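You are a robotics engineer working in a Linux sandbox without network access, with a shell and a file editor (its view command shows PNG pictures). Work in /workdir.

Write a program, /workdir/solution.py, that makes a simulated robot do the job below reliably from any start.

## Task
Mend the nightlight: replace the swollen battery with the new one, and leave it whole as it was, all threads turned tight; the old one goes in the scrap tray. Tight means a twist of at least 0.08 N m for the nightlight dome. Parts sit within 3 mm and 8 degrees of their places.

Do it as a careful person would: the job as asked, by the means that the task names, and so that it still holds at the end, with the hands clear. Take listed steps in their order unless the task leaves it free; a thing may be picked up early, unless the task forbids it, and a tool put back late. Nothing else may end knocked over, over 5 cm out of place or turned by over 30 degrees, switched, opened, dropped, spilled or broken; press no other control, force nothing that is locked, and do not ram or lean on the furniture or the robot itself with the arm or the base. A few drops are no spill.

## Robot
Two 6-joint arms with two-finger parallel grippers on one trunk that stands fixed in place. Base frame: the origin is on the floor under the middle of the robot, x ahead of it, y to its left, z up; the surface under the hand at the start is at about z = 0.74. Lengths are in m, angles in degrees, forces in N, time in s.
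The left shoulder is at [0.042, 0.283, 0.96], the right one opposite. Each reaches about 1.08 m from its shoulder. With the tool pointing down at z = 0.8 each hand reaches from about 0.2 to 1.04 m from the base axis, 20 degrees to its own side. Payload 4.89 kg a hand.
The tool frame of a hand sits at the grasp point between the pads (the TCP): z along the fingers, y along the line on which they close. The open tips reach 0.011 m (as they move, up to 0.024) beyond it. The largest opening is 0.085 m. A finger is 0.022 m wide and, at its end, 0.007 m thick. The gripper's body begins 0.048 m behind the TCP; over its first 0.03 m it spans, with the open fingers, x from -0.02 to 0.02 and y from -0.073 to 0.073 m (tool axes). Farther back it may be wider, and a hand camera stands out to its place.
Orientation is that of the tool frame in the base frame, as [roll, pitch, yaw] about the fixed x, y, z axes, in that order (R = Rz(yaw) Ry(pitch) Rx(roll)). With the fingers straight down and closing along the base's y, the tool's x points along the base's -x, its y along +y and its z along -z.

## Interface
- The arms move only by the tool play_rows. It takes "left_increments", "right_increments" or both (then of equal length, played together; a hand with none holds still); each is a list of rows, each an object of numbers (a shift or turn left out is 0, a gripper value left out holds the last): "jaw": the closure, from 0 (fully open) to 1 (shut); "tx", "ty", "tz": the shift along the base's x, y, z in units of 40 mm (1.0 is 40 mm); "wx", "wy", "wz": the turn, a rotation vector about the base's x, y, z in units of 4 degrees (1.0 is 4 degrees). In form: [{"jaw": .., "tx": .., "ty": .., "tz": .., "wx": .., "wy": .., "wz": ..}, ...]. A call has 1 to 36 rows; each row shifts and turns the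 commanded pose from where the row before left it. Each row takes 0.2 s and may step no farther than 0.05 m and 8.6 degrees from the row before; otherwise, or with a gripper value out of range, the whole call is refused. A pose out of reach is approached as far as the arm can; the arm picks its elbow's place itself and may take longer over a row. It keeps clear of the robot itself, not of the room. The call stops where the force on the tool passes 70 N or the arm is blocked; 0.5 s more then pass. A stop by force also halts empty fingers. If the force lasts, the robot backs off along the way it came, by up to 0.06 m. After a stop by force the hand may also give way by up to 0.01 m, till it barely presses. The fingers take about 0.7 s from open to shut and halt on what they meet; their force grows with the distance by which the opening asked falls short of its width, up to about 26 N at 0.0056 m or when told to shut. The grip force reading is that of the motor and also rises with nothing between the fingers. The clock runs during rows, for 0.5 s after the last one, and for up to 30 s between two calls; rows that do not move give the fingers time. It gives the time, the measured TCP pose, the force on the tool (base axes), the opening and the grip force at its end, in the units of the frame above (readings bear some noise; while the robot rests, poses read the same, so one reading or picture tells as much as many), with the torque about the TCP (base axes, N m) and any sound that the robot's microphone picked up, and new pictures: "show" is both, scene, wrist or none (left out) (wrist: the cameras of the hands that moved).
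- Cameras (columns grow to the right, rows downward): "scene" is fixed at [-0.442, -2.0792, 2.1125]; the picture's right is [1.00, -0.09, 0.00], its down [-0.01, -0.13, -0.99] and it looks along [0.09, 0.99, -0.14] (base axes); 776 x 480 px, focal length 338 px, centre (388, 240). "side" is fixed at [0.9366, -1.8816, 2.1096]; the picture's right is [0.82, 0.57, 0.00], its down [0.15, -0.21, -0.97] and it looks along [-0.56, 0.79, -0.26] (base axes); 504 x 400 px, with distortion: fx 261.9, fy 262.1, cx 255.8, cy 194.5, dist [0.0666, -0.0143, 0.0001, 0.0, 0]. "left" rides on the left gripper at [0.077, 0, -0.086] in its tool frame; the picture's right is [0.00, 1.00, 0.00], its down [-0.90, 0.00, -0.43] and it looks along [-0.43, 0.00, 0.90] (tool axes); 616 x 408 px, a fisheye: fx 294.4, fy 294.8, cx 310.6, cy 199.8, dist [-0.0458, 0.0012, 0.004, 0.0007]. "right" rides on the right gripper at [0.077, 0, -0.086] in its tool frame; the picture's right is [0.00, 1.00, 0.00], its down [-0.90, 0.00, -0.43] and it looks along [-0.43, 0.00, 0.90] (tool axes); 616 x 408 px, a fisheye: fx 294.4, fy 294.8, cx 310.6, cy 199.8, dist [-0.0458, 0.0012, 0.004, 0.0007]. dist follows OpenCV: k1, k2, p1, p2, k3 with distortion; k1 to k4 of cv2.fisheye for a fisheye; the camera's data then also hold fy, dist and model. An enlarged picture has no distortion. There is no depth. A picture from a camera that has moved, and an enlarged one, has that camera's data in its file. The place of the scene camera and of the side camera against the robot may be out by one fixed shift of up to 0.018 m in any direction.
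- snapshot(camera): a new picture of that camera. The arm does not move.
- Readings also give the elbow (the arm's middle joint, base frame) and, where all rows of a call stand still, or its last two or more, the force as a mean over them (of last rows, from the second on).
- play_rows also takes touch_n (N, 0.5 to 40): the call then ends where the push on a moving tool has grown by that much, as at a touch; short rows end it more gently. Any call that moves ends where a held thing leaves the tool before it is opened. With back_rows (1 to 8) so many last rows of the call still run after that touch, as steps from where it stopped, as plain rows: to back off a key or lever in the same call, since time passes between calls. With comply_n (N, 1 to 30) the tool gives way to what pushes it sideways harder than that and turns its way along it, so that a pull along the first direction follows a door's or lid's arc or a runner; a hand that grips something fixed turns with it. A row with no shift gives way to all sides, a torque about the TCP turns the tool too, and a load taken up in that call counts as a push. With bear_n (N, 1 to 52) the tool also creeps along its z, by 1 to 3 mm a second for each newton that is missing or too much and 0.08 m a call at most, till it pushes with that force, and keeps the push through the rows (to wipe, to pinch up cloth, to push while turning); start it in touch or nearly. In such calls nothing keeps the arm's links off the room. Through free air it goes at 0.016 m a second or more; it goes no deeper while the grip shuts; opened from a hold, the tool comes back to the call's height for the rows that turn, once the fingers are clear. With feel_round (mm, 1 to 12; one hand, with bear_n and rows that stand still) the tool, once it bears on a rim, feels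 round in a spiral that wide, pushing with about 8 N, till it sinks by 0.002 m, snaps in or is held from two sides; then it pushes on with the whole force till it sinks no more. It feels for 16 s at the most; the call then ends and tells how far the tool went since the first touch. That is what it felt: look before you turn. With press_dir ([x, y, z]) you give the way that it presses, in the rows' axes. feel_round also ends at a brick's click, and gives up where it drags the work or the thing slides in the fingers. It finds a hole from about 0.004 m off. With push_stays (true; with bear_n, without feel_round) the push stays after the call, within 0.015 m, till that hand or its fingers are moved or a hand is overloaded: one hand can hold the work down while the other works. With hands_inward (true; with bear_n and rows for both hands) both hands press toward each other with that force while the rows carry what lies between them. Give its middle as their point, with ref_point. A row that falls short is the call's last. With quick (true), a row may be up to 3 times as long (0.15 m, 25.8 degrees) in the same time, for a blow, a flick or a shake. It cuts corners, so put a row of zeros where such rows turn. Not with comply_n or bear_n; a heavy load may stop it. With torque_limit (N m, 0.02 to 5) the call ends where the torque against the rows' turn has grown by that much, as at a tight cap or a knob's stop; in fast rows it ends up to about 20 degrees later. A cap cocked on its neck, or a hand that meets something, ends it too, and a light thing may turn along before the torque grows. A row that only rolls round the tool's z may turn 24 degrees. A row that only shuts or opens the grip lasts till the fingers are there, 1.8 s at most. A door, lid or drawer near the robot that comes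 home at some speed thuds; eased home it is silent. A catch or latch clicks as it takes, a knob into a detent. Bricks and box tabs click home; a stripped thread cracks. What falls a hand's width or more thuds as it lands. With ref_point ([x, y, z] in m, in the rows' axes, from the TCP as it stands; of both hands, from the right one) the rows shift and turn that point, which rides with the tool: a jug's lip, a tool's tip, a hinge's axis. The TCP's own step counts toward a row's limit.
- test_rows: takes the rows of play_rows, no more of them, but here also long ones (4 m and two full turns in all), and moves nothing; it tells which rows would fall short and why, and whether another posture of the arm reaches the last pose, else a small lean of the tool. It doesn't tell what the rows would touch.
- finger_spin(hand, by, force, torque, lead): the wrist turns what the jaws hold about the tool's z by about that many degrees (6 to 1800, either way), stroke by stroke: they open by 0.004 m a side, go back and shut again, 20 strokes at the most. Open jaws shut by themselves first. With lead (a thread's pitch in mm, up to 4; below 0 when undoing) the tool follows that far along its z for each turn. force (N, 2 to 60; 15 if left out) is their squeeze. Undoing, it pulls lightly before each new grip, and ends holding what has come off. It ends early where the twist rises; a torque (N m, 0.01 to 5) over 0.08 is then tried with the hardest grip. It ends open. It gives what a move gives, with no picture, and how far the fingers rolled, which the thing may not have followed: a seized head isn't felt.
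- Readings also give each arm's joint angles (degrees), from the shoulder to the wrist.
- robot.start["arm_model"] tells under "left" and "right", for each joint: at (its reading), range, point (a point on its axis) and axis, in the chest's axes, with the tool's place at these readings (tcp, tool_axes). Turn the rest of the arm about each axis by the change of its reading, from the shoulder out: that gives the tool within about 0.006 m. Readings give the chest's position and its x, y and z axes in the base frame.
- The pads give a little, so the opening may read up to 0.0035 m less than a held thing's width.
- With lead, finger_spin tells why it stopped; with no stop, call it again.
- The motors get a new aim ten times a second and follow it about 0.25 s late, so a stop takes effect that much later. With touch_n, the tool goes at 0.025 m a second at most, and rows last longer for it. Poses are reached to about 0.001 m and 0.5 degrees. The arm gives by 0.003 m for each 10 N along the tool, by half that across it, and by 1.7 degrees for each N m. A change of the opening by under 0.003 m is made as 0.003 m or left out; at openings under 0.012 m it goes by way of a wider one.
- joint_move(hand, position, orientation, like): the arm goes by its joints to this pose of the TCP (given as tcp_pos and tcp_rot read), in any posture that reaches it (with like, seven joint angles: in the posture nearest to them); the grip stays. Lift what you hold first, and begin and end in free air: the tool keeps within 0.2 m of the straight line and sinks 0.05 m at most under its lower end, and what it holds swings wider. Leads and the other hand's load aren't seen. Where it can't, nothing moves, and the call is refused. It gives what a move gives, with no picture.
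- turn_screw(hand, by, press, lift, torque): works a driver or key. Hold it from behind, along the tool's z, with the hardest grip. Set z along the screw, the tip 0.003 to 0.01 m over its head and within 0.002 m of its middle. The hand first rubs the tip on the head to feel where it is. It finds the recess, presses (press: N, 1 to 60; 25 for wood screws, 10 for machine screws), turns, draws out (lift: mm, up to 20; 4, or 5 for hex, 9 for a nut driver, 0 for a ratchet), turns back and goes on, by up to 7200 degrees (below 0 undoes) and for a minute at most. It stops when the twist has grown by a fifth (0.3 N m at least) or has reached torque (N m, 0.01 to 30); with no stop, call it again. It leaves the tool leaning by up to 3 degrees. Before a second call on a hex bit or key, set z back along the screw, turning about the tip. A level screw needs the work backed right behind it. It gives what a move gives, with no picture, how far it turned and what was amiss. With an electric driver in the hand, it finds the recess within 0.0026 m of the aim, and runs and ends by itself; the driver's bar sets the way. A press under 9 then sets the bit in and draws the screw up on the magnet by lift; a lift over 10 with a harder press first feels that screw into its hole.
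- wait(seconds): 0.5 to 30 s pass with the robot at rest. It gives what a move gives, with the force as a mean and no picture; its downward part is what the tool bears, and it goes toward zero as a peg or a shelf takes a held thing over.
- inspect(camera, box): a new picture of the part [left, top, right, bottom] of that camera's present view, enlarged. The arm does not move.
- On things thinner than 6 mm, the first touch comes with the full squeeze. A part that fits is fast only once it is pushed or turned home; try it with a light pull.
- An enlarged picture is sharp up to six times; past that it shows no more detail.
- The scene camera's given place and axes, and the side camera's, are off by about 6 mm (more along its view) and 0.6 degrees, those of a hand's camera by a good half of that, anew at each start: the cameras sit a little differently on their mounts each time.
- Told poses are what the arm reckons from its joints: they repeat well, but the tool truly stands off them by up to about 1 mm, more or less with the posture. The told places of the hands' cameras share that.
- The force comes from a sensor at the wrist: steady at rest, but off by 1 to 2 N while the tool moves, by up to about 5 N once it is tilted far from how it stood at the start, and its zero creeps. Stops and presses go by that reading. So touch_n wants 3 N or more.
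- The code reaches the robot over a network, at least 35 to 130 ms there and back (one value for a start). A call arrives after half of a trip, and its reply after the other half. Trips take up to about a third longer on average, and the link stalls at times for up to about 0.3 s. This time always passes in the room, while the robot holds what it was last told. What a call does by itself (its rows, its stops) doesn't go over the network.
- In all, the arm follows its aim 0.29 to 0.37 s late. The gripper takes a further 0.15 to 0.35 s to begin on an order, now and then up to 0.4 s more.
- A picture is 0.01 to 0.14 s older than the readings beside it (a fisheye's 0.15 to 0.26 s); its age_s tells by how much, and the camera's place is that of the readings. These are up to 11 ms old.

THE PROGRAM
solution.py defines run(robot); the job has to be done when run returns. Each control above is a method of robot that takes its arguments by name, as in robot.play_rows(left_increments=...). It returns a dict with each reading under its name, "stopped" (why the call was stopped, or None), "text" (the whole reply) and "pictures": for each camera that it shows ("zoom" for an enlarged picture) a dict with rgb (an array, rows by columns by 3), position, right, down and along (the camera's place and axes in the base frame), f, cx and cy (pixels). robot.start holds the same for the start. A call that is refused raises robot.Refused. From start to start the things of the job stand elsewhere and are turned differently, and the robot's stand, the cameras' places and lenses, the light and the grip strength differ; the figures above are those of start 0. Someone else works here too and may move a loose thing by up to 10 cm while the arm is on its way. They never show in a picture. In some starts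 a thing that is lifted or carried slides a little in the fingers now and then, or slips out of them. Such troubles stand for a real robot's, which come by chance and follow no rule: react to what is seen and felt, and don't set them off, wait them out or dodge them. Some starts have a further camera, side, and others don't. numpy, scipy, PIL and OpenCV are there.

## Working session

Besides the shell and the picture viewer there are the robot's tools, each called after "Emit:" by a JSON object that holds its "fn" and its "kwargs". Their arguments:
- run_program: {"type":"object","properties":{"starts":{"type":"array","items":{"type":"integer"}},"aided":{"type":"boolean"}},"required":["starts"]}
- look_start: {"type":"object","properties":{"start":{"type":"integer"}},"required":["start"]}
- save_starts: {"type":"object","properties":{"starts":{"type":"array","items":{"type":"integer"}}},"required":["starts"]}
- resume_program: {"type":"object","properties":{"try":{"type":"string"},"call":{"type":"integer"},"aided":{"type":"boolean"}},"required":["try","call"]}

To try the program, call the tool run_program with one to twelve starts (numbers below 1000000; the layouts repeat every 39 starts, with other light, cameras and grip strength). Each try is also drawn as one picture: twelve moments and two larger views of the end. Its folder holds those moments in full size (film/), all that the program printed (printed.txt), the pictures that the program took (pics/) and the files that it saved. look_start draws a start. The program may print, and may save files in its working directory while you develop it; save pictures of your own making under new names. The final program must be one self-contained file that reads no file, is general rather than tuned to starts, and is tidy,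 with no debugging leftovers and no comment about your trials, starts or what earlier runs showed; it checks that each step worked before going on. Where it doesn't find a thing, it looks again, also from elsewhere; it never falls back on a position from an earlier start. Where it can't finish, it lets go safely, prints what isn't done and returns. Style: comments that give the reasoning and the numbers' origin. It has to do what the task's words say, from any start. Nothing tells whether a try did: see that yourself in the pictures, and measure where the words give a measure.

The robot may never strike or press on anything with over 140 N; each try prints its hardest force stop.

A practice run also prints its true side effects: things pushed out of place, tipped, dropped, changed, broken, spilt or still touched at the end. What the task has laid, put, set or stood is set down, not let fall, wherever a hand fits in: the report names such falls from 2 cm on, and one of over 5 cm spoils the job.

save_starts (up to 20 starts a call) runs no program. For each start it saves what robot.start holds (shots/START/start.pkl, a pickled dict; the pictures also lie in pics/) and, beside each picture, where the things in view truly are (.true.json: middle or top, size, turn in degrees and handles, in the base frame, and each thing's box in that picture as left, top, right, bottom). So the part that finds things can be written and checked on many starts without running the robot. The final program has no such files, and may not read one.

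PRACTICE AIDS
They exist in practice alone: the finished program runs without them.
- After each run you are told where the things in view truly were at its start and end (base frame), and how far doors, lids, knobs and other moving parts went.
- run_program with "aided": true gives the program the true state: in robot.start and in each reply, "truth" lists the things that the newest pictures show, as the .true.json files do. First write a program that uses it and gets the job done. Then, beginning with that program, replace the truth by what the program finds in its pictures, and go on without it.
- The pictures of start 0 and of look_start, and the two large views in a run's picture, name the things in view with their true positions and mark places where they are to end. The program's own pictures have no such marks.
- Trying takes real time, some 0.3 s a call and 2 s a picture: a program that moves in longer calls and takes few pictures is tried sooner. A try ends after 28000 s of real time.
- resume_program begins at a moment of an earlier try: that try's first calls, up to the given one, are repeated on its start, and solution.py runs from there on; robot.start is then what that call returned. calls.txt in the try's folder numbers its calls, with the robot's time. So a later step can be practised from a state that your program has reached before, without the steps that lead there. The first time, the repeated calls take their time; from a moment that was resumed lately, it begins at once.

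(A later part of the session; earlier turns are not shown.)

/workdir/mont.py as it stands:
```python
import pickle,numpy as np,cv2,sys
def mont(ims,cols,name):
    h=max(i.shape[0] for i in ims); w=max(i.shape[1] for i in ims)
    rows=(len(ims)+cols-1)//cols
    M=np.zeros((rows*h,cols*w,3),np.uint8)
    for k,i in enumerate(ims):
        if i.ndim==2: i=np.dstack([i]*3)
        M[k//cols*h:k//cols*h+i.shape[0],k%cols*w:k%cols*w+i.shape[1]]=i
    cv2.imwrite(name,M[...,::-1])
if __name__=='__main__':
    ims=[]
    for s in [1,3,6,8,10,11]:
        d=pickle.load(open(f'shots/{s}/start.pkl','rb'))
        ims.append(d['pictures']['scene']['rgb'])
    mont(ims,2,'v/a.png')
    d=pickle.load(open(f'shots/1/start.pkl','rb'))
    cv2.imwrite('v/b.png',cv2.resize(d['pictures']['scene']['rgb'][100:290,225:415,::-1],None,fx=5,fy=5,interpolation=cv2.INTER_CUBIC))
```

View /workdir/v/a.png

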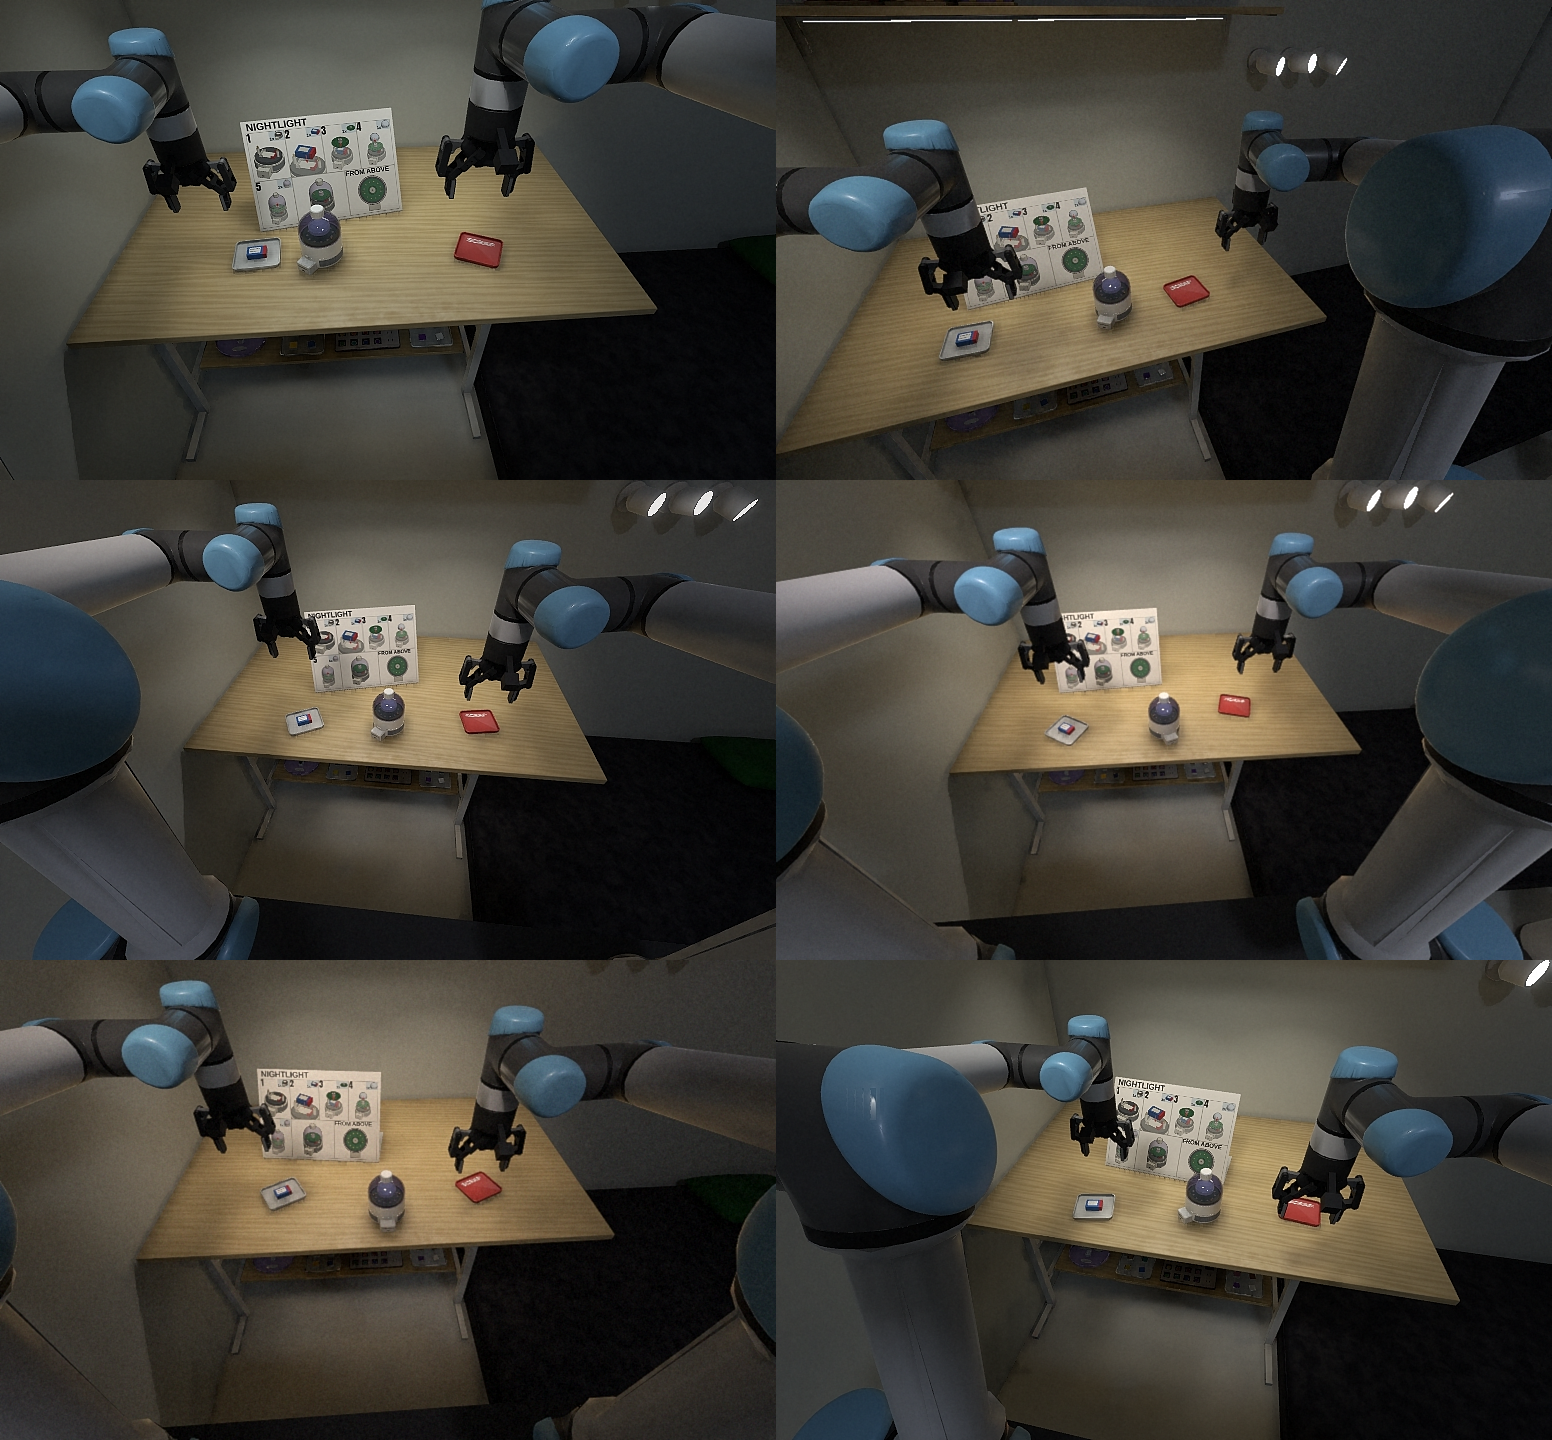

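View /workdir/v/b.png

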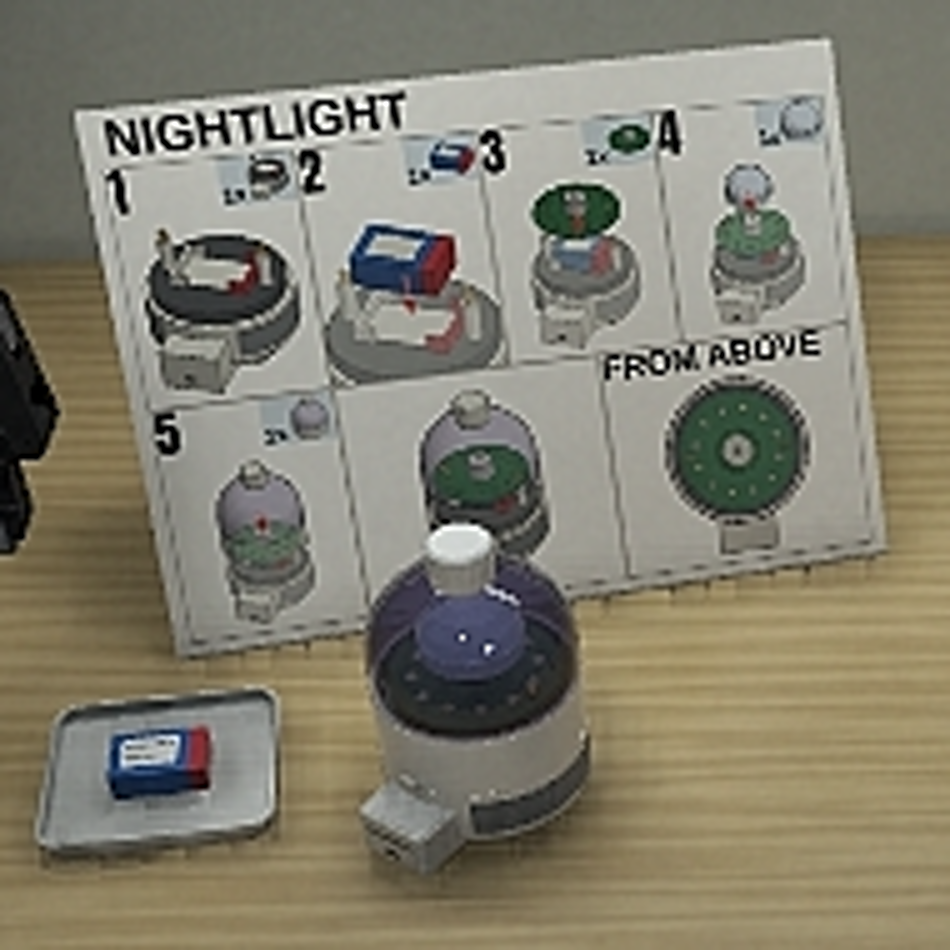

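```bash
cd /workdir; cat > lib0.py <<'E'
import numpy as np, cv2, pickle
from scipy.spatial.transform import Rotation as Rot
DOWN=np.diag([-1.0,1.0,-1.0])
def Rz(a): return Rot.from_euler('z',a,degrees=True).as_matrix()
def Ry(a): return Rot.from_euler('y',a,degrees=True).as_matrix()
def Rx(a): return Rot.from_euler('x',a,degrees=True).as_matrix()
def down(yaw=0,tilt=0): return Rz(yaw)@Ry(-tilt)@DOWN   # tilt>0: fingers point forward
class Bot:
    def __init__(s,robot):
        s.r=robot; s.last=robot.start; s.n=0; s.truth={}
        s.note(robot.start)
    def note(s,o):
        if 'left_tcp_pos' in o or 'right_tcp_pos' in o: s.last={**s.last,**o}
        for t in o.get('truth',[]) or []: s.truth[t['name']]=t
        return o
    def pos(s,h): return np.array(s.last[h+'_tcp_pos'])
    def rot(s,h): return Rot.from_euler('xyz',s.last[h+'_tcp_rot'],degrees=True).as_matrix()
    def show(s,h,tag=''):
        o=s.last
        print(tag,'t',o['t'],h,'p',o[h+'_tcp_pos'],'r',o[h+'_tcp_rot'],'F',o[h+'_wrist_force'],'T',o[h+'_torque'],'gap',o[h+'_finger_gap'],'gf',o[h+'_grip_force'],'stop',o['stopped'])
    def rows(s,h,p=None,R=None,jaw=None,step=0.03,ang=6,n=None):
        dp=np.zeros(3) if p is None else np.array(p)-s.pos(h)
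        w=np.zeros(3) if R is None else Rot.from_matrix(R@s.rot(h).T).as_rotvec(degrees=True)
        if n is None: n=max(1,int(np.ceil(max(np.linalg.norm(dp)/step,np.linalg.norm(w)/ang))))
        row=dict(zip(('tx','ty','tz'),map(float,dp/n/0.04))); row.update(zip(('wx','wy','wz'),map(float,w/n/4)))
        if jaw is not None: row['jaw']=jaw
        return [dict(row) for _ in range(n)]
    def play(s,h,rows,**k):
        for i in range(0,len(rows),36):
            o=s.note(s.r.play_rows(**{h+'_increments':rows[i:i+36]},**k))
            if o['stopped']: break
        return o
    def move(s,h,p=None,R=None,jaw=None,step=0.03,ang=6,**k):
        return s.play(h,s.rows(h,p,R,jaw,step,ang),**k)
    def rel(s,h,d,**k): return s.move(h,s.pos(h)+np.array(d),**k)
    def jaw(s,h,j,n=1,**k): return s.play(h,[{'jaw':j}]+[{}]*(n-1),**k)
    def snap(s,c):
        return s.note(s.r.snapshot(camera=c))['pictures'][c]
    def zoom(s,c,box):
        return s.note(s.r.inspect(camera=c,box=[int(b) for b in box]))['pictures']['zoom']
    def aim(s,h,target,dist,yaw,tilt,**k):
        R=down(yaw,tilt)
        al=R@np.array([-0.43,0,0.903]); 
        p=np.array(target)-al*dist-R@np.array([0.077,0,-0.086])
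        return s.move(h,p,R,**k)
def project(pic,P):
    P=np.atleast_2d(P)-pic['position']
    x,y,z=P@pic['right'],P@pic['down'],P@pic['along']
    if pic.get('model')=='fisheye':
        r=np.hypot(x,y)+1e-12; th=np.arctan2(r,z); k=pic['dist']
        d=th*(1+k[0]*th**2+k[1]*th**4+k[2]*th**6+k[3]*th**8)/r
        return np.c_[pic['cx']+pic['f']*x*d,pic['cy']+pic['fy']*y*d]
    return np.c_[pic['cx']+pic['f']*x/z,pic['cy']+pic.get('fy',pic['f'])*y/z]
E
cat > e1.py <<'E'
def run(robot):
    b=Bot(robot)
    print(robot.start.keys()); print(robot.start.get('truth'))
    D=np.array(b.truth['nightlight dome']['centre'])
    # leaflet
    b.move('left',[0.72,0.13,1.0],down(0,35)); b.show('left')
    p=b.snap('left')
    z=b.zoom('left',[158,60,458,360]); print({k:v for k,v in z.items() if k!='rgb'}, z['rgb'].shape)
    b.move('left',[0.82,0.13,1.0],down(0,35)); b.show('left')
    p=b.snap('left')
    for box in ([108,0,308,200],[308,0,508,200],[108,150,308,350],[308,150,508,350]):
        z=b.zoom('left',box)
    b.move('left',[0.6,0.35,1.05],down(0,0)); b.show('left')
    b.aim('right',[D[0],D[1],0.81],0.28,0,35); b.show('right')
    p=b.snap('right'); z=b.zoom('right',[210,100,410,300])
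    b.aim('right',[D[0],D[1],0.80],0.25,-18,50); b.show('right')
    p=b.snap('right'); z=b.zoom('right',[210,100,410,300])
    b.move('right',[0.7,-0.1,1.05],down(0,0))
    b.aim('right',[D[0],D[1],0.81],0.28,0,-25.5); b.show('right')
    p=b.snap('right'); z=b.zoom('right',[210,100,410,300])
    print(b.last['text'])
E
cat lib0.py e1.py > solution.py
```

```text
(no output)
```

Emit:
{"fn": "run_program", "kwargs": {"starts": [0], "aided": true}}

```text
start 0: the program ran to its end; ended at 15 s after 20 calls; force stops 0; side effects: none; picture: runs/004_start0/film.png
truly, at the start (base frame, m): nightlight base middle [0.814, -0.039, 0.782], turned -108.0 degrees; prism lens middle [0.824, -0.042, 0.851], turned -108.0 degrees; new battery middle [0.817, 0.286, 0.753], turned -87.0 degrees; light board middle [0.824, -0.042, 0.83], turned -108.0 degrees; nightlight dome middle [0.824, -0.042, 0.842], turned -108.0 degrees; lamp scrap top [0.802, -0.331, 0.744], turned -62.0 degrees; scrap tray middle [0.802, -0.331, 0.746], turned -62.0 degrees; spares tray middle [0.817, 0.286, 0.746], turned -87.0 degrees
truly, at the end (base frame, m): nightlight base middle [0.814, -0.039, 0.782], turned -108.0 degrees; prism lens middle [0.824, -0.042, 0.851], turned -108.0 degrees; new battery middle [0.817, 0.286, 0.753], turned -87.0 degrees; light board middle [0.824, -0.042, 0.83], turned -108.0 degrees; nightlight dome middle [0.824, -0.042, 0.842], turned -108.0 degrees; lamp scrap top [0.802, -0.331, 0.744], turned -62.0 degrees; nightlight leaflet middle [1.023, 0.124, 0.873], turned -89.0 degrees; scrap tray middle [0.802, -0.331, 0.746], turned -62.0 degrees; spares tray middle [0.817, 0.286, 0.746], turned -87.0 degrees
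_z': [0.816, 0.844]}, {'name': 'nightlight dome', 'centre': [0.824, -0.042, 0.842], 'size': [0.108, 0.108, 0.119], 'yaw': -108.0, 'tilt': 0, 'foot_top_z': [0.782, 0.901]}, {'name': 'lamp scrap', 'top': [0.802, -0.331, 0.744], 'size': [0.114, 0.104], 'yaw': -62.0}, {'name': 'scrap tray', 'centre': [0.802, -0.331, 0.746], 'size': [0.12, 0.11, 0.013], 'yaw': -62.0, 'tilt': 0, 'foot_top_z': [0.74, 0.753]}, {'name': 'spares tray', 'centre': [0.817, 0.286, 0.746], 'size': [0.12, 0.11, 0.013], 'yaw': -87.0, 'tilt': 0, 'foot_top_z': [0.74, 0.753]}]
 t 1.9 left p [0.7196, 0.13, 1.0003] r [-179.9, 34.8, -179.8] F [-0.4, 0.5, 1.3] T [-0.05, 0.01, -0.03] gap 0.0853 gf 0.0 stop None
{'position': array([0.6079, 0.1294, 1.0273]), 'right': array([-0.0015,  1.    , -0.0025]), 'down': array([0.4945, 0.0028, 0.8692]), 'along': array([ 0.8692,  0.    , -0.4946]), 'f': 469.5, 'cx': 314.7, 'cy': 281.5, 'age_s': 0.226} (616, 616, 3)
 t 3.5 left p [0.8209, 0.1303, 0.9996] r [180.0, 35.0, 179.8] F [0.5, 0.6, 1.1] T [-0.03, 0.07, -0.01] gap 0.0853 gf 0.0 stop None
 t 6.7 left p [0.599, 0.3504, 1.0502] r [-179.9, 0.4, -179.9] F [0.5, 0.1, 0.3] T [0.01, 0.04, 0.02] gap 0.0853 gf 0.0 stop None
 t 9.3 right p [0.6922, -0.0421, 0.9212] r [179.8, 35.0, 179.8] F [-0.2, -0.9, 1.3] T [0.11, 0.09, 0.07] gap 0.0853 gf 0.1 stop None
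 t 10.9 right p [0.7033, -0.0035, 0.8665] r [-179.8, 50.1, 162.3] F [-1.0, -2.0, 1.5] T [0.22, 0.05, 0.23] gap 0.0853 gf 0.0 stop None
 t 15.3 right p [0.7885, -0.0667, 1.009] r [179.9, -14.4, -180.0] F [-0.7, -0.7, 0.7] T [0.1, -0.09, -0.02] gap 0.0853 gf 0.1 stop None
t: 15.3
left_tcp_pos: [0.5992, 0.3501, 1.0506]
left_tcp_rot: [180.0, 0.3, -179.9]
left_wrist_force: [0.0, 0.0, 0.1]
left_torque: [0.0, 0.0, 0.0]
left_finger_gap: 0.0853
left_grip_force: 0.1
left_joint angles: [-6.9, 6.0, 0.0, 97.3, 103.7, 90.0, -6.8]
left_elbow: [0.1048, 0.418, 1.383]
right_tcp_pos: [0.7885, -0.0667, 1.009]
right_tcp_rot: [179.9, -14.4, -180.0]
right_wrist_force: [-0.7, -0.7, 0.7]
right_torque: [0.1, -0.09, -0.02]
right_finger_gap: 0.0853
right_grip_force: 0.1
right_joint angles: [15.2, 66.6, 0.0, 2.7, 55.4, 86.2, 14.7]
right_elbow: [0.4351, -0.3111, 1.1288]
right hand out of reach, approached as far as the arm can: row 5 (row 5: joint 3 at its end (1 is at the shoulder); short by 0.027 m and 4.0 degrees)
right joints allow a turn about the tool's z of: [160.0, -190.0]
chest position: [-0.0001, 0.0, 0.96]
chest axes: [[1.0, 0.0, 0.0002], [0.0, 1.0, -0.0001], [-0.0002, 0.0001, 1.0]]
```

```bash
cd /workdir; ls runs/004_start0 runs/004_start0/pics runs/004_start0/film; cat runs/004_start0/calls.txt
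```

```text
runs/004_start0:
calls.txt
film
film.png
pics
printed.txt
solution.py

runs/004_start0/film:
00_0s.png
01_0s.png
02_7s.png
03_7s.png
04_7s.png
05_7s.png
06_13s.png
07_13s.png
08_13s.png
09_13s.png
10_15s.png
11_15s.png

runs/004_start0/pics:
000_left.json
000_left.png
000_right.json
000_right.png
000_scene.json
000_scene.png
000_side.json
000_side.png
002_left.json
002_left.png
003_zoom.json
003_zoom.png
005_left.json
005_left.png
006_zoom.json
006_zoom.png
007_zoom.json
007_zoom.png
008_zoom.json
008_zoom.png
009_zoom.json
009_zoom.png
013_right.json
013_right.png
014_zoom.json
014_zoom.png
016_right.json
016_right.png
017_zoom.json
017_zoom.png
021_right.json
021_right.png
022_zoom.json
022_zoom.png
1 1.9 s play_rows
2 1.9 s snapshot
3 2.0 s inspect
4 3.5 s play_rows
5 3.6 s snapshot
6 3.6 s inspect
7 3.7 s inspect
8 3.8 s inspect
9 3.8 s inspect
10 6.7 s play_rows
11 9.3 s play_rows
12 9.4 s snapshot
13 9.4 s inspect
14 10.9 s play_rows
15 10.9 s snapshot
16 11.0 s inspect
17 13.4 s play_rows
18 15.3 s play_rows
19 15.3 s snapshot
20 15.4 s inspect
```

```bash
cd /workdir; cat > mm.py <<'E'
import sys,cv2,numpy as np
from mont import mont
out,cols=sys.argv[1],int(sys.argv[2])
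mont([cv2.imread(f)[...,::-1] for f in sys.argv[3:]],cols,out)
E
P=runs/004_start0/pics; python3 mm.py v/a.png 2 $P/002_left.png $P/003_zoom.png $P/005_left.png $P/006_zoom.png;  python3 mm.py v/b.png 3 $P/013_right.png $P/016_right.png $P/021_right.png $P/014_zoom.png $P/017_zoom.png $P/022_zoom.png
```

```text
(no output)
```

View /workdir/v/a.png

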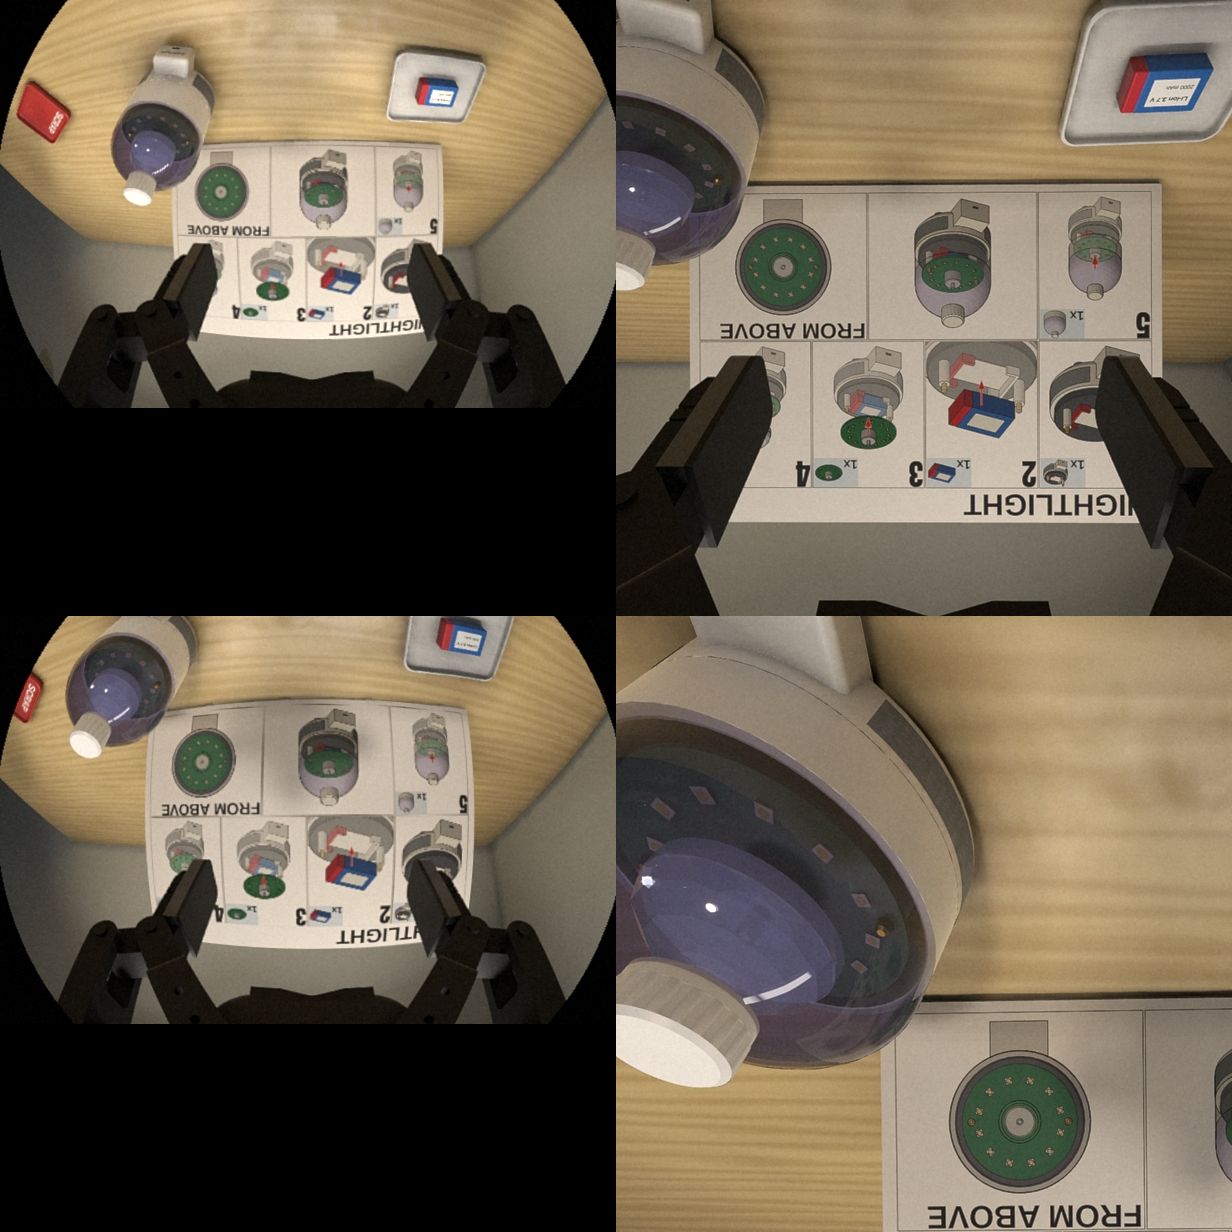

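View /workdir/v/b.png

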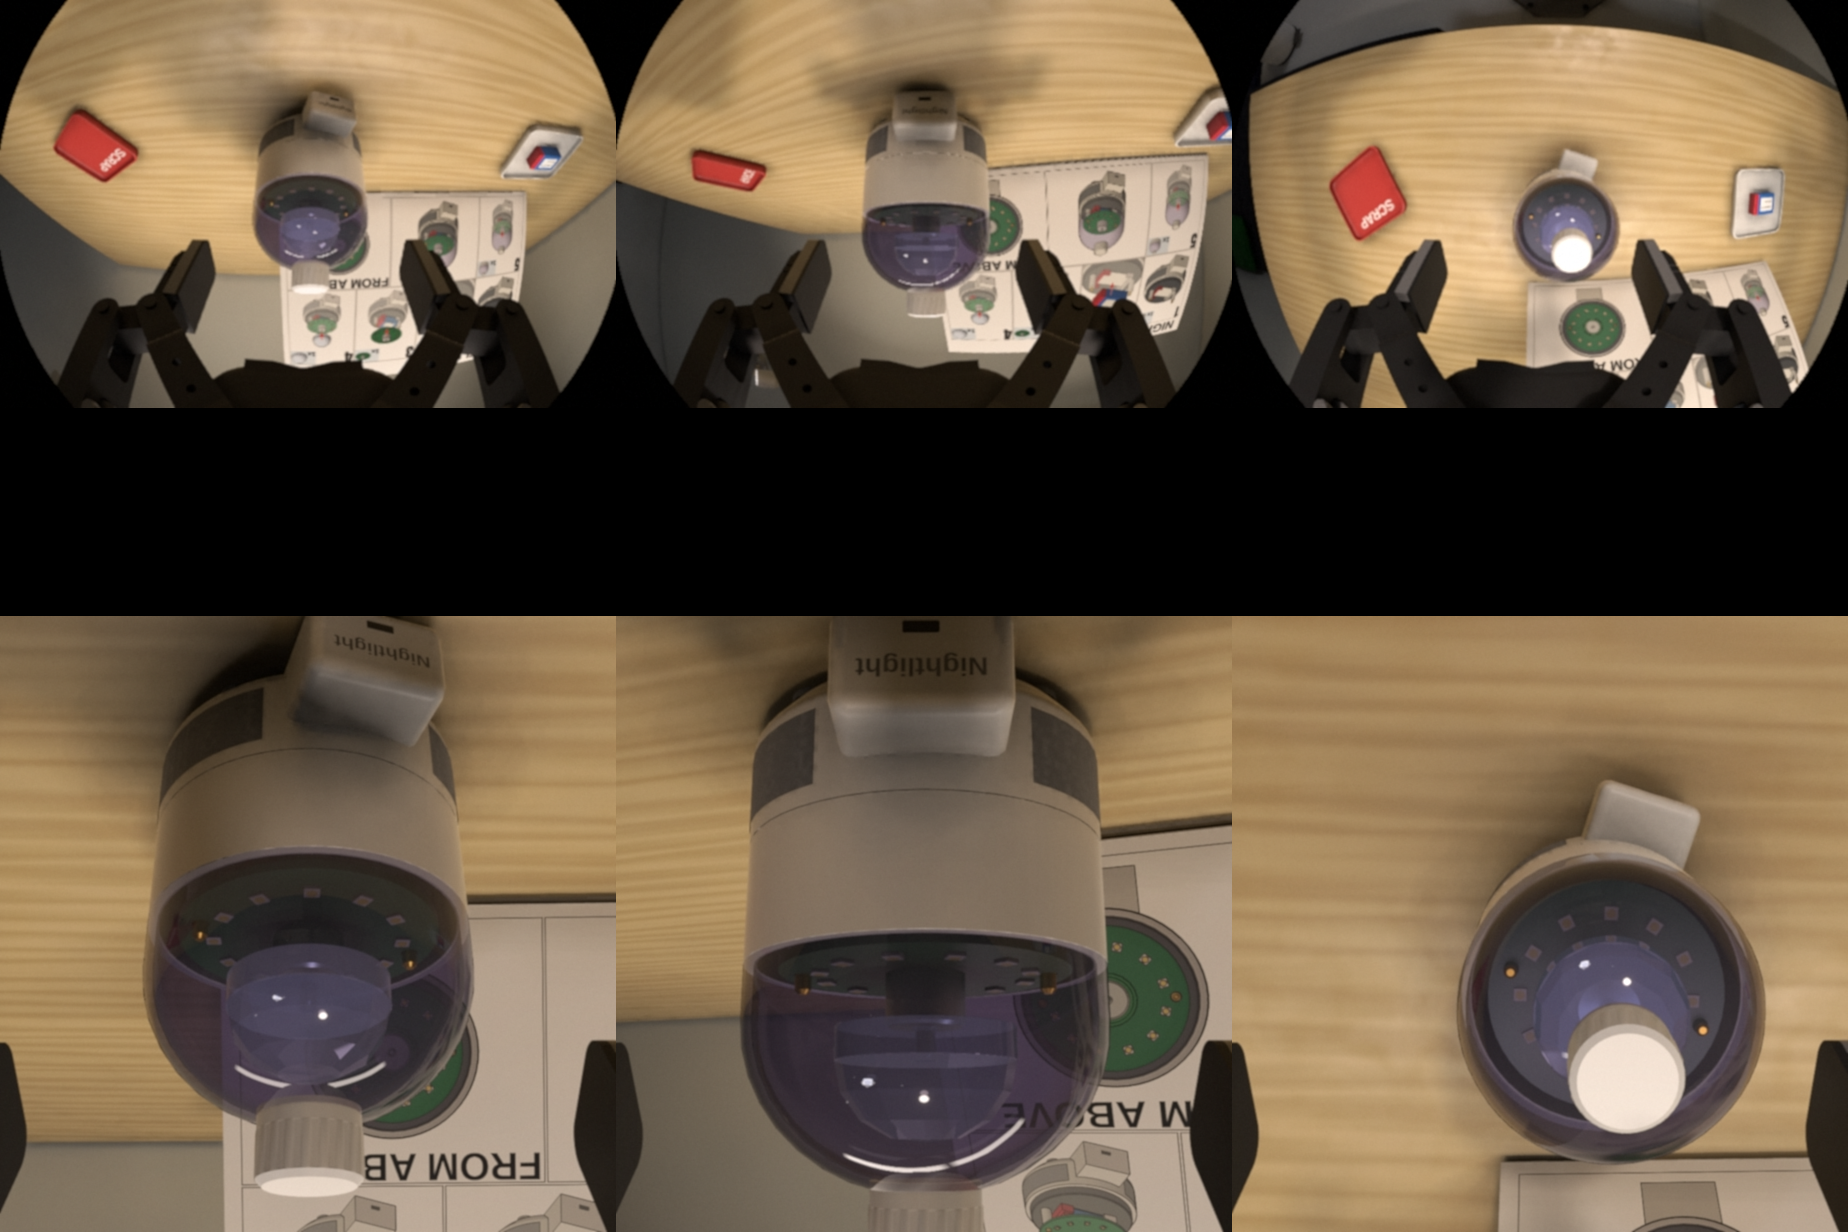

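```bash
cd /workdir; cat > e1.py <<'E'
def run(robot):
    b=Bot(robot)
    b.move('left',[0.80,0.13,1.04],down(0,35)); b.show('left')
    b.move('left',[0.90,0.13,1.02],down(0,40)); b.show('left')
    p=b.snap('left')
    for P in ([1.035,0.25,0.915],[1.035,0.17,0.915],[1.035,0.08,0.915],[1.035,0.0,0.915],[0.985,0.13,0.80],[0.985,0.01,0.80]):
        u=project(p,P)[0]; print(u)
        b.zoom('left',[u[0]-60,u[1]-60,u[0]+60,u[1]+60])
    b.move('left',[0.90,0.2,1.06],down(0,40)); b.show('left')
    p=b.snap('left')
    for P in ([1.035,0.25,0.915],[1.035,0.17,0.915]):
        u=project(p,P)[0]; print(u)
        b.zoom('left',[u[0]-50,u[1]-50,u[0]+50,u[1]+50])
E
cat lib0.py e1.py > solution.py
cat > kin.py <<'E'
import pickle,numpy as np
for s in [0,1,2,3,5]:
    d=pickle.load(open(f'shots/{s}/start.pkl','rb'))
    for h in('left','right'):
        m=d['arm_model'][h]; P=np.array(m['point'])
        A=np.array(m['axis'])
        n=A[1]
        f=lambda v:v-n*(v@n)
        print(s,h,P[0],[round(float(np.linalg.norm(f(P[j]-P[i]))),4) for i,j in((1,3),(3,4))],round((P[6]-P[0])@n,4),np.linalg.norm(P[6]-P[5]).round(4),np.linalg.norm(P[6]-m['tcp']).round(4),d['chest position'])
E
python3 kin.py
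```

```text
0 left [0.06 0.42 0.  ] [0.425, 0.392] -0.134 0.1415 0.142 [0.0001, -0.0001, 0.96]
0 right [ 0.06 -0.42  0.  ] [0.425, 0.3919] 0.134 0.1415 0.1421 [0.0001, -0.0001, 0.96]
1 left [0.06 0.42 0.  ] [0.425, 0.3921] -0.134 0.1414 0.1421 [-0.0, 0.0, 0.96]
1 right [ 0.06 -0.42  0.  ] [0.425, 0.392] 0.1339 0.1414 0.142 [-0.0, 0.0, 0.96]
2 left [0.06 0.42 0.  ] [0.425, 0.3919] -0.134 0.1413 0.1421 [0.0001, -0.0001, 0.9601]
2 right [ 0.06 -0.42  0.  ] [0.4249, 0.392] 0.134 0.1414 0.1421 [0.0001, -0.0001, 0.9601]
3 left [0.06 0.42 0.  ] [0.425, 0.3919] -0.1341 0.1414 0.1421 [-0.0, 0.0, 0.9601]
3 right [ 0.06 -0.42  0.  ] [0.425, 0.3921] 0.1341 0.1414 0.142 [-0.0, 0.0, 0.9601]
5 left [0.06 0.42 0.  ] [0.425, 0.3919] -0.134 0.1414 0.1421 [0.0001, 0.0002, 0.9598]
5 right [ 0.06 -0.42  0.  ] [0.425, 0.3921] 0.1341 0.1414 0.142 [0.0001, 0.0002, 0.9598]
```

Emit:
{"fn": "run_program", "kwargs": {"starts": [0], "aided": true}}

```text
start 0: the program ran to its end; ended at 6 s after 13 calls; force stops 0; side effects: none; picture: runs/005_start0/film.png
truly, at the start (base frame, m): nightlight base middle [0.814, -0.039, 0.782], turned -108.0 degrees; prism lens middle [0.824, -0.042, 0.851], turned -108.0 degrees; new battery middle [0.817, 0.286, 0.753], turned -87.0 degrees; light board middle [0.824, -0.042, 0.83], turned -108.0 degrees; nightlight dome middle [0.824, -0.042, 0.842], turned -108.0 degrees; lamp scrap top [0.802, -0.331, 0.744], turned -62.0 degrees; scrap tray middle [0.802, -0.331, 0.746], turned -62.0 degrees; spares tray middle [0.817, 0.286, 0.746], turned -87.0 degrees
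truly, at the end (base frame, m): nightlight base middle [0.814, -0.039, 0.782], turned -108.0 degrees; prism lens middle [0.824, -0.042, 0.851], turned -108.0 degrees; new battery middle [0.817, 0.286, 0.753], turned -87.0 degrees; light board middle [0.824, -0.042, 0.83], turned -108.0 degrees; nightlight dome middle [0.824, -0.042, 0.842], turned -108.0 degrees; lamp scrap top [0.802, -0.331, 0.744], turned -62.0 degrees; nightlight leaflet middle [1.023, 0.124, 0.873], turned -89.0 degrees; spares tray middle [0.817, 0.286, 0.746], turned -87.0 degrees; scrap tray middle [0.802, -0.331, 0.746], turned -62.0 degrees
 t 2.5 left p [0.7994, 0.1303, 1.0406] r [-179.8, 34.9, -179.7] F [0.0, 1.1, 1.0] T [-0.09, 0.03, -0.06] gap 0.0853 gf 0.0 stop None
 t 3.9 left p [0.9006, 0.1291, 1.0208] r [-179.9, 39.9, 179.9] F [0.3, 0.4, 1.5] T [-0.02, 0.12, 0.0] gap 0.0853 gf 0.1 stop None
[431.50435334 191.82427537]
[354.31417303 191.36630653]
[259.595006   191.42116034]
[183.92086976 191.955384  ]
[311.99093187  69.61492252]
[201.09548551  76.49705684]
 t 5.6 left p [0.8996, 0.2009, 1.0595] r [-179.9, 40.0, 179.9] F [0.7, 0.4, 1.3] T [-0.01, 0.14, 0.01] gap 0.0853 gf 0.1 stop None
[360.13751276 157.36364204]
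[281.2280209  157.14095731]
```

```bash
cd /workdir; python3 - <<'E'
import cv2,glob
from mont import mont
fs=sorted(glob.glob('runs/005_start0/pics/*zoom.png'))
mont([cv2.imread(f)[::-1,::-1,::-1] for f in [fs[i] for i in (6,7,2,3,4,5)]],3,'v/a.png')
E
```

```text
(no output)
```

View /workdir/v/a.png

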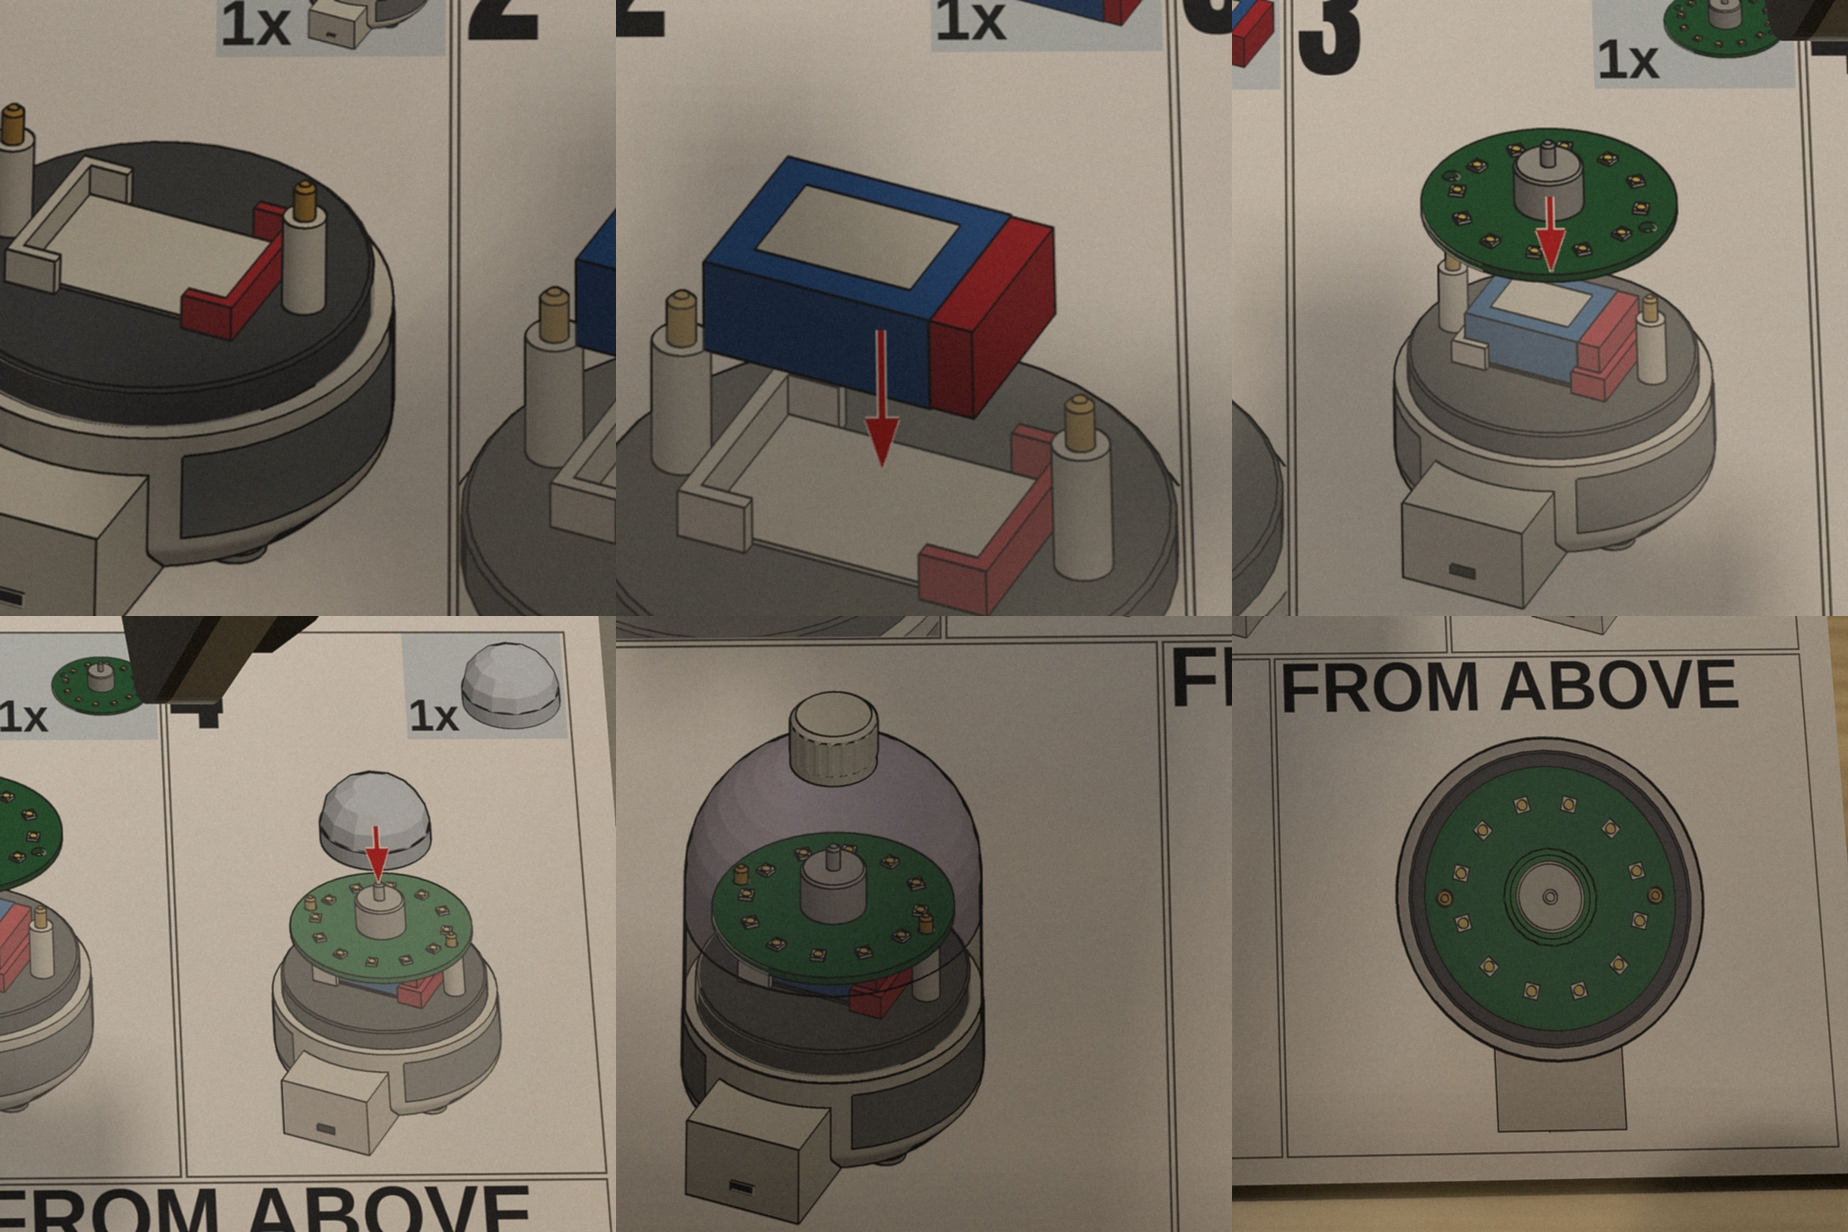

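```bash
cd /workdir; cat > e1.py <<'E'
def run(robot):
    b=Bot(robot)
    D=np.array(b.truth['nightlight dome']['centre']); yaw=b.truth['nightlight dome']['yaw']+90
    u=Rz(yaw)@[-1,0,0]
    G=np.array([D[0],D[1],0.762])+u*0.070
    R=down(yaw,35)
    b.move('left',G-R[:,2]*0.08+[0,0,0.04],R,jaw=0.15); b.show('left')
    b.move('left',G-R[:,2]*0.05,R); b.show('left'); b.snap('left')
    b.move('left',G,R,touch_n=6); b.show('left'); b.snap('left')
    b.jaw('left',1); b.show('left')
    b.move('right',[D[0],D[1],0.95],down(0),jaw=0.3); b.show('right'); b.snap('right')
    b.move('right',[D[0],D[1],0.90],down(0),touch_n=5); b.show('right'); b.snap('right')
    b.jaw('right',1); b.show('right'); b.snap('right'); b.zoom('scene',[480,320,600,440])
    o=b.note(robot.finger_spin(hand='right',by=-180,force=25,lead=-3)); print(o['text'])
    b.snap('right'); b.snap('left');print(b.truth['nightlight dome'],b.truth['nightlight base'])
    o=b.note(robot.finger_spin(hand='right',by=-900,force=25,lead=-3)); print(o['text'])
    b.snap('right'); b.snap('left');print(b.truth['nightlight dome'],b.truth['nightlight base'])
E
cat lib0.py e1.py > solution.py
```

```text
(no output)
```

Emit:
{"fn": "run_program", "kwargs": {"starts": [0], "aided": true}}

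```text
start 0: the program ran to its end; ended at 72 s after 19 calls; force stops 0; side effects: lamp base is still touched; lamp dome is still touched; picture: runs/006_start0/film.png
truly, at the start (base frame, m): nightlight base middle [0.814, -0.039, 0.782], turned -108.0 degrees; prism lens middle [0.824, -0.042, 0.851], turned -108.0 degrees; new battery middle [0.817, 0.286, 0.753], turned -87.0 degrees; light board middle [0.824, -0.042, 0.83], turned -108.0 degrees; nightlight dome middle [0.824, -0.042, 0.842], turned -108.0 degrees; lamp scrap top [0.802, -0.331, 0.744], turned -62.0 degrees; scrap tray middle [0.802, -0.331, 0.746], turned -62.0 degrees; spares tray middle [0.817, 0.286, 0.746], turned -87.0 degrees
truly, at the end (base frame, m): nightlight base middle [0.813, -0.039, 0.783], turned -108.0 degrees; prism lens middle [0.823, -0.042, 0.851], turned -108.0 degrees; new battery middle [0.817, 0.286, 0.753], turned -87.0 degrees; light board middle [0.823, -0.042, 0.83], turned -108.0 degrees; nightlight dome middle [0.824, -0.043, 0.851], turned 62.0 degrees; lamp scrap top [0.802, -0.331, 0.744], turned -62.0 degrees; nightlight leaflet middle [1.023, 0.124, 0.873], turned -89.0 degrees; spares tray middle [0.817, 0.286, 0.746], turned -87.0 degrees; scrap tray middle [0.802, -0.331, 0.746], turned -62.0 degrees
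7, 0.4, 0.4] T [-0.05, -0.1, 0.01] gap 0.059 gf 0.1 stop None
 t 14.7 right p [0.8242, -0.0421, 0.9004] r [180.0, 0.0, -180.0] F [-0.3, -0.6, 0.3] T [0.08, -0.04, 0.01] gap 0.059 gf 0.1 stop None
 t 16.2 right p [0.8244, -0.042, 0.9031] r [180.0, 0.2, 179.9] F [-1.6, -0.3, 5.8] T [0.1, -0.14, 0.03] gap 0.032 gf 26.2 stop None
t: 48.6
left_tcp_pos: [0.7568, -0.0205, 0.765]
left_tcp_rot: [179.9, 35.3, 161.7]
left_wrist_force: [1.5, 1.2, 0.1]
left_mean force: [0.92, 0.67, 0.63]
left_torque: [-0.1, 0.26, 0.08]
left_finger_gap: 0.0439
left_grip_force: 26.0
left_joint angles: [23.9, 54.4, 0.0, 86.2, 175.7, 93.3, 4.6]
left_elbow: [0.3731, 0.2737, 1.2081]
right_tcp_pos: [0.8237, -0.0423, 0.9051]
right_tcp_rot: [179.9, 0.0, 179.0]
right_wrist_force: [-0.2, -0.6, -0.2]
right_mean force: [-0.16, -0.51, -0.03]
right_torque: [0.09, -0.02, 0.01]
right_finger_gap: 0.0479
right_grip_force: 0.0
right_joint angles: [17.2, 56.0, 0.0, 41.4, 97.5, 89.9, 18.2]
right_elbow: [0.3941, -0.309, 1.1981]
chest position: [0.0001, -0.0001, 0.96]
chest axes: [[1.0, 0.0, 0.0], [0.0, 1.0, 0.0], [0.0, 0.0, 1.0]]
fingers rolled: -180.0
strokes: 4
{'name': 'nightlight dome', 'centre': [0.824, -0.042, 0.844], 'size': [0.108, 0.108, 0.119], 'yaw': 72.0, 'tilt': 0, 'foot_top_z': [0.784, 0.903]} {'name': 'nightlight base', 'centre': [0.813, -0.039, 0.783], 'size': [0.108, 0.13, 0.085], 'yaw': -108.0, 'tilt': 0, 'foot_top_z': [0.74, 0.825]}
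t: 72.3
left_tcp_pos: [0.7565, -0.0204, 0.765]
left_tcp_rot: [179.9, 35.3, 161.7]
left_wrist_force: [0.2, -0.6, 1.1]
left_torque: [0.15, 0.2, 0.06]
left_finger_gap: 0.0439
left_grip_force: 25.4
left_joint angles: [23.9, 54.3, 0.0, 86.3, 175.8, 93.3, 4.6]
left_elbow: [0.3731, 0.2737, 1.2081]
right_tcp_pos: [0.8242, -0.0422, 0.9129]
right_tcp_rot: [179.9, 0.0, -11.1]
right_wrist_force: [-0.5, -0.4, -0.7]
right_torque: [0.05, -0.07, -0.01]
right_finger_gap: 0.0317
right_grip_force: 26.1
right_joint angles: [17.3, 56.0, 0.0, 40.2, 96.2, 90.1, -151.6]
right_elbow: [0.3941, -0.309, 1.1981]
chest position: [0.0001, -0.0001, 0.96]
chest axes: [[1.0, 0.0, 0.0], [0.0, 1.0, 0.0], [0.0, 0.0, 1.0]]
fingers rolled: -350.0
strokes: 3
stopped: it has come off its thread and is still held
{'name': 'nightlight dome', 'centre': [0.824, -0.043, 0.851], 'size': [0.108, 0.108, 0.119], 'yaw': 62.0, 'tilt': 0, 'foot_top_z': [0.791, 0.911]} {'name': 'nightlight base', 'centre': [0.813, -0.039, 0.783], 'size': [0.108, 0.13, 0.085], 'yaw': -108.0, 'tilt': 0, 'foot_top_z': [0.74, 0.825]}
```

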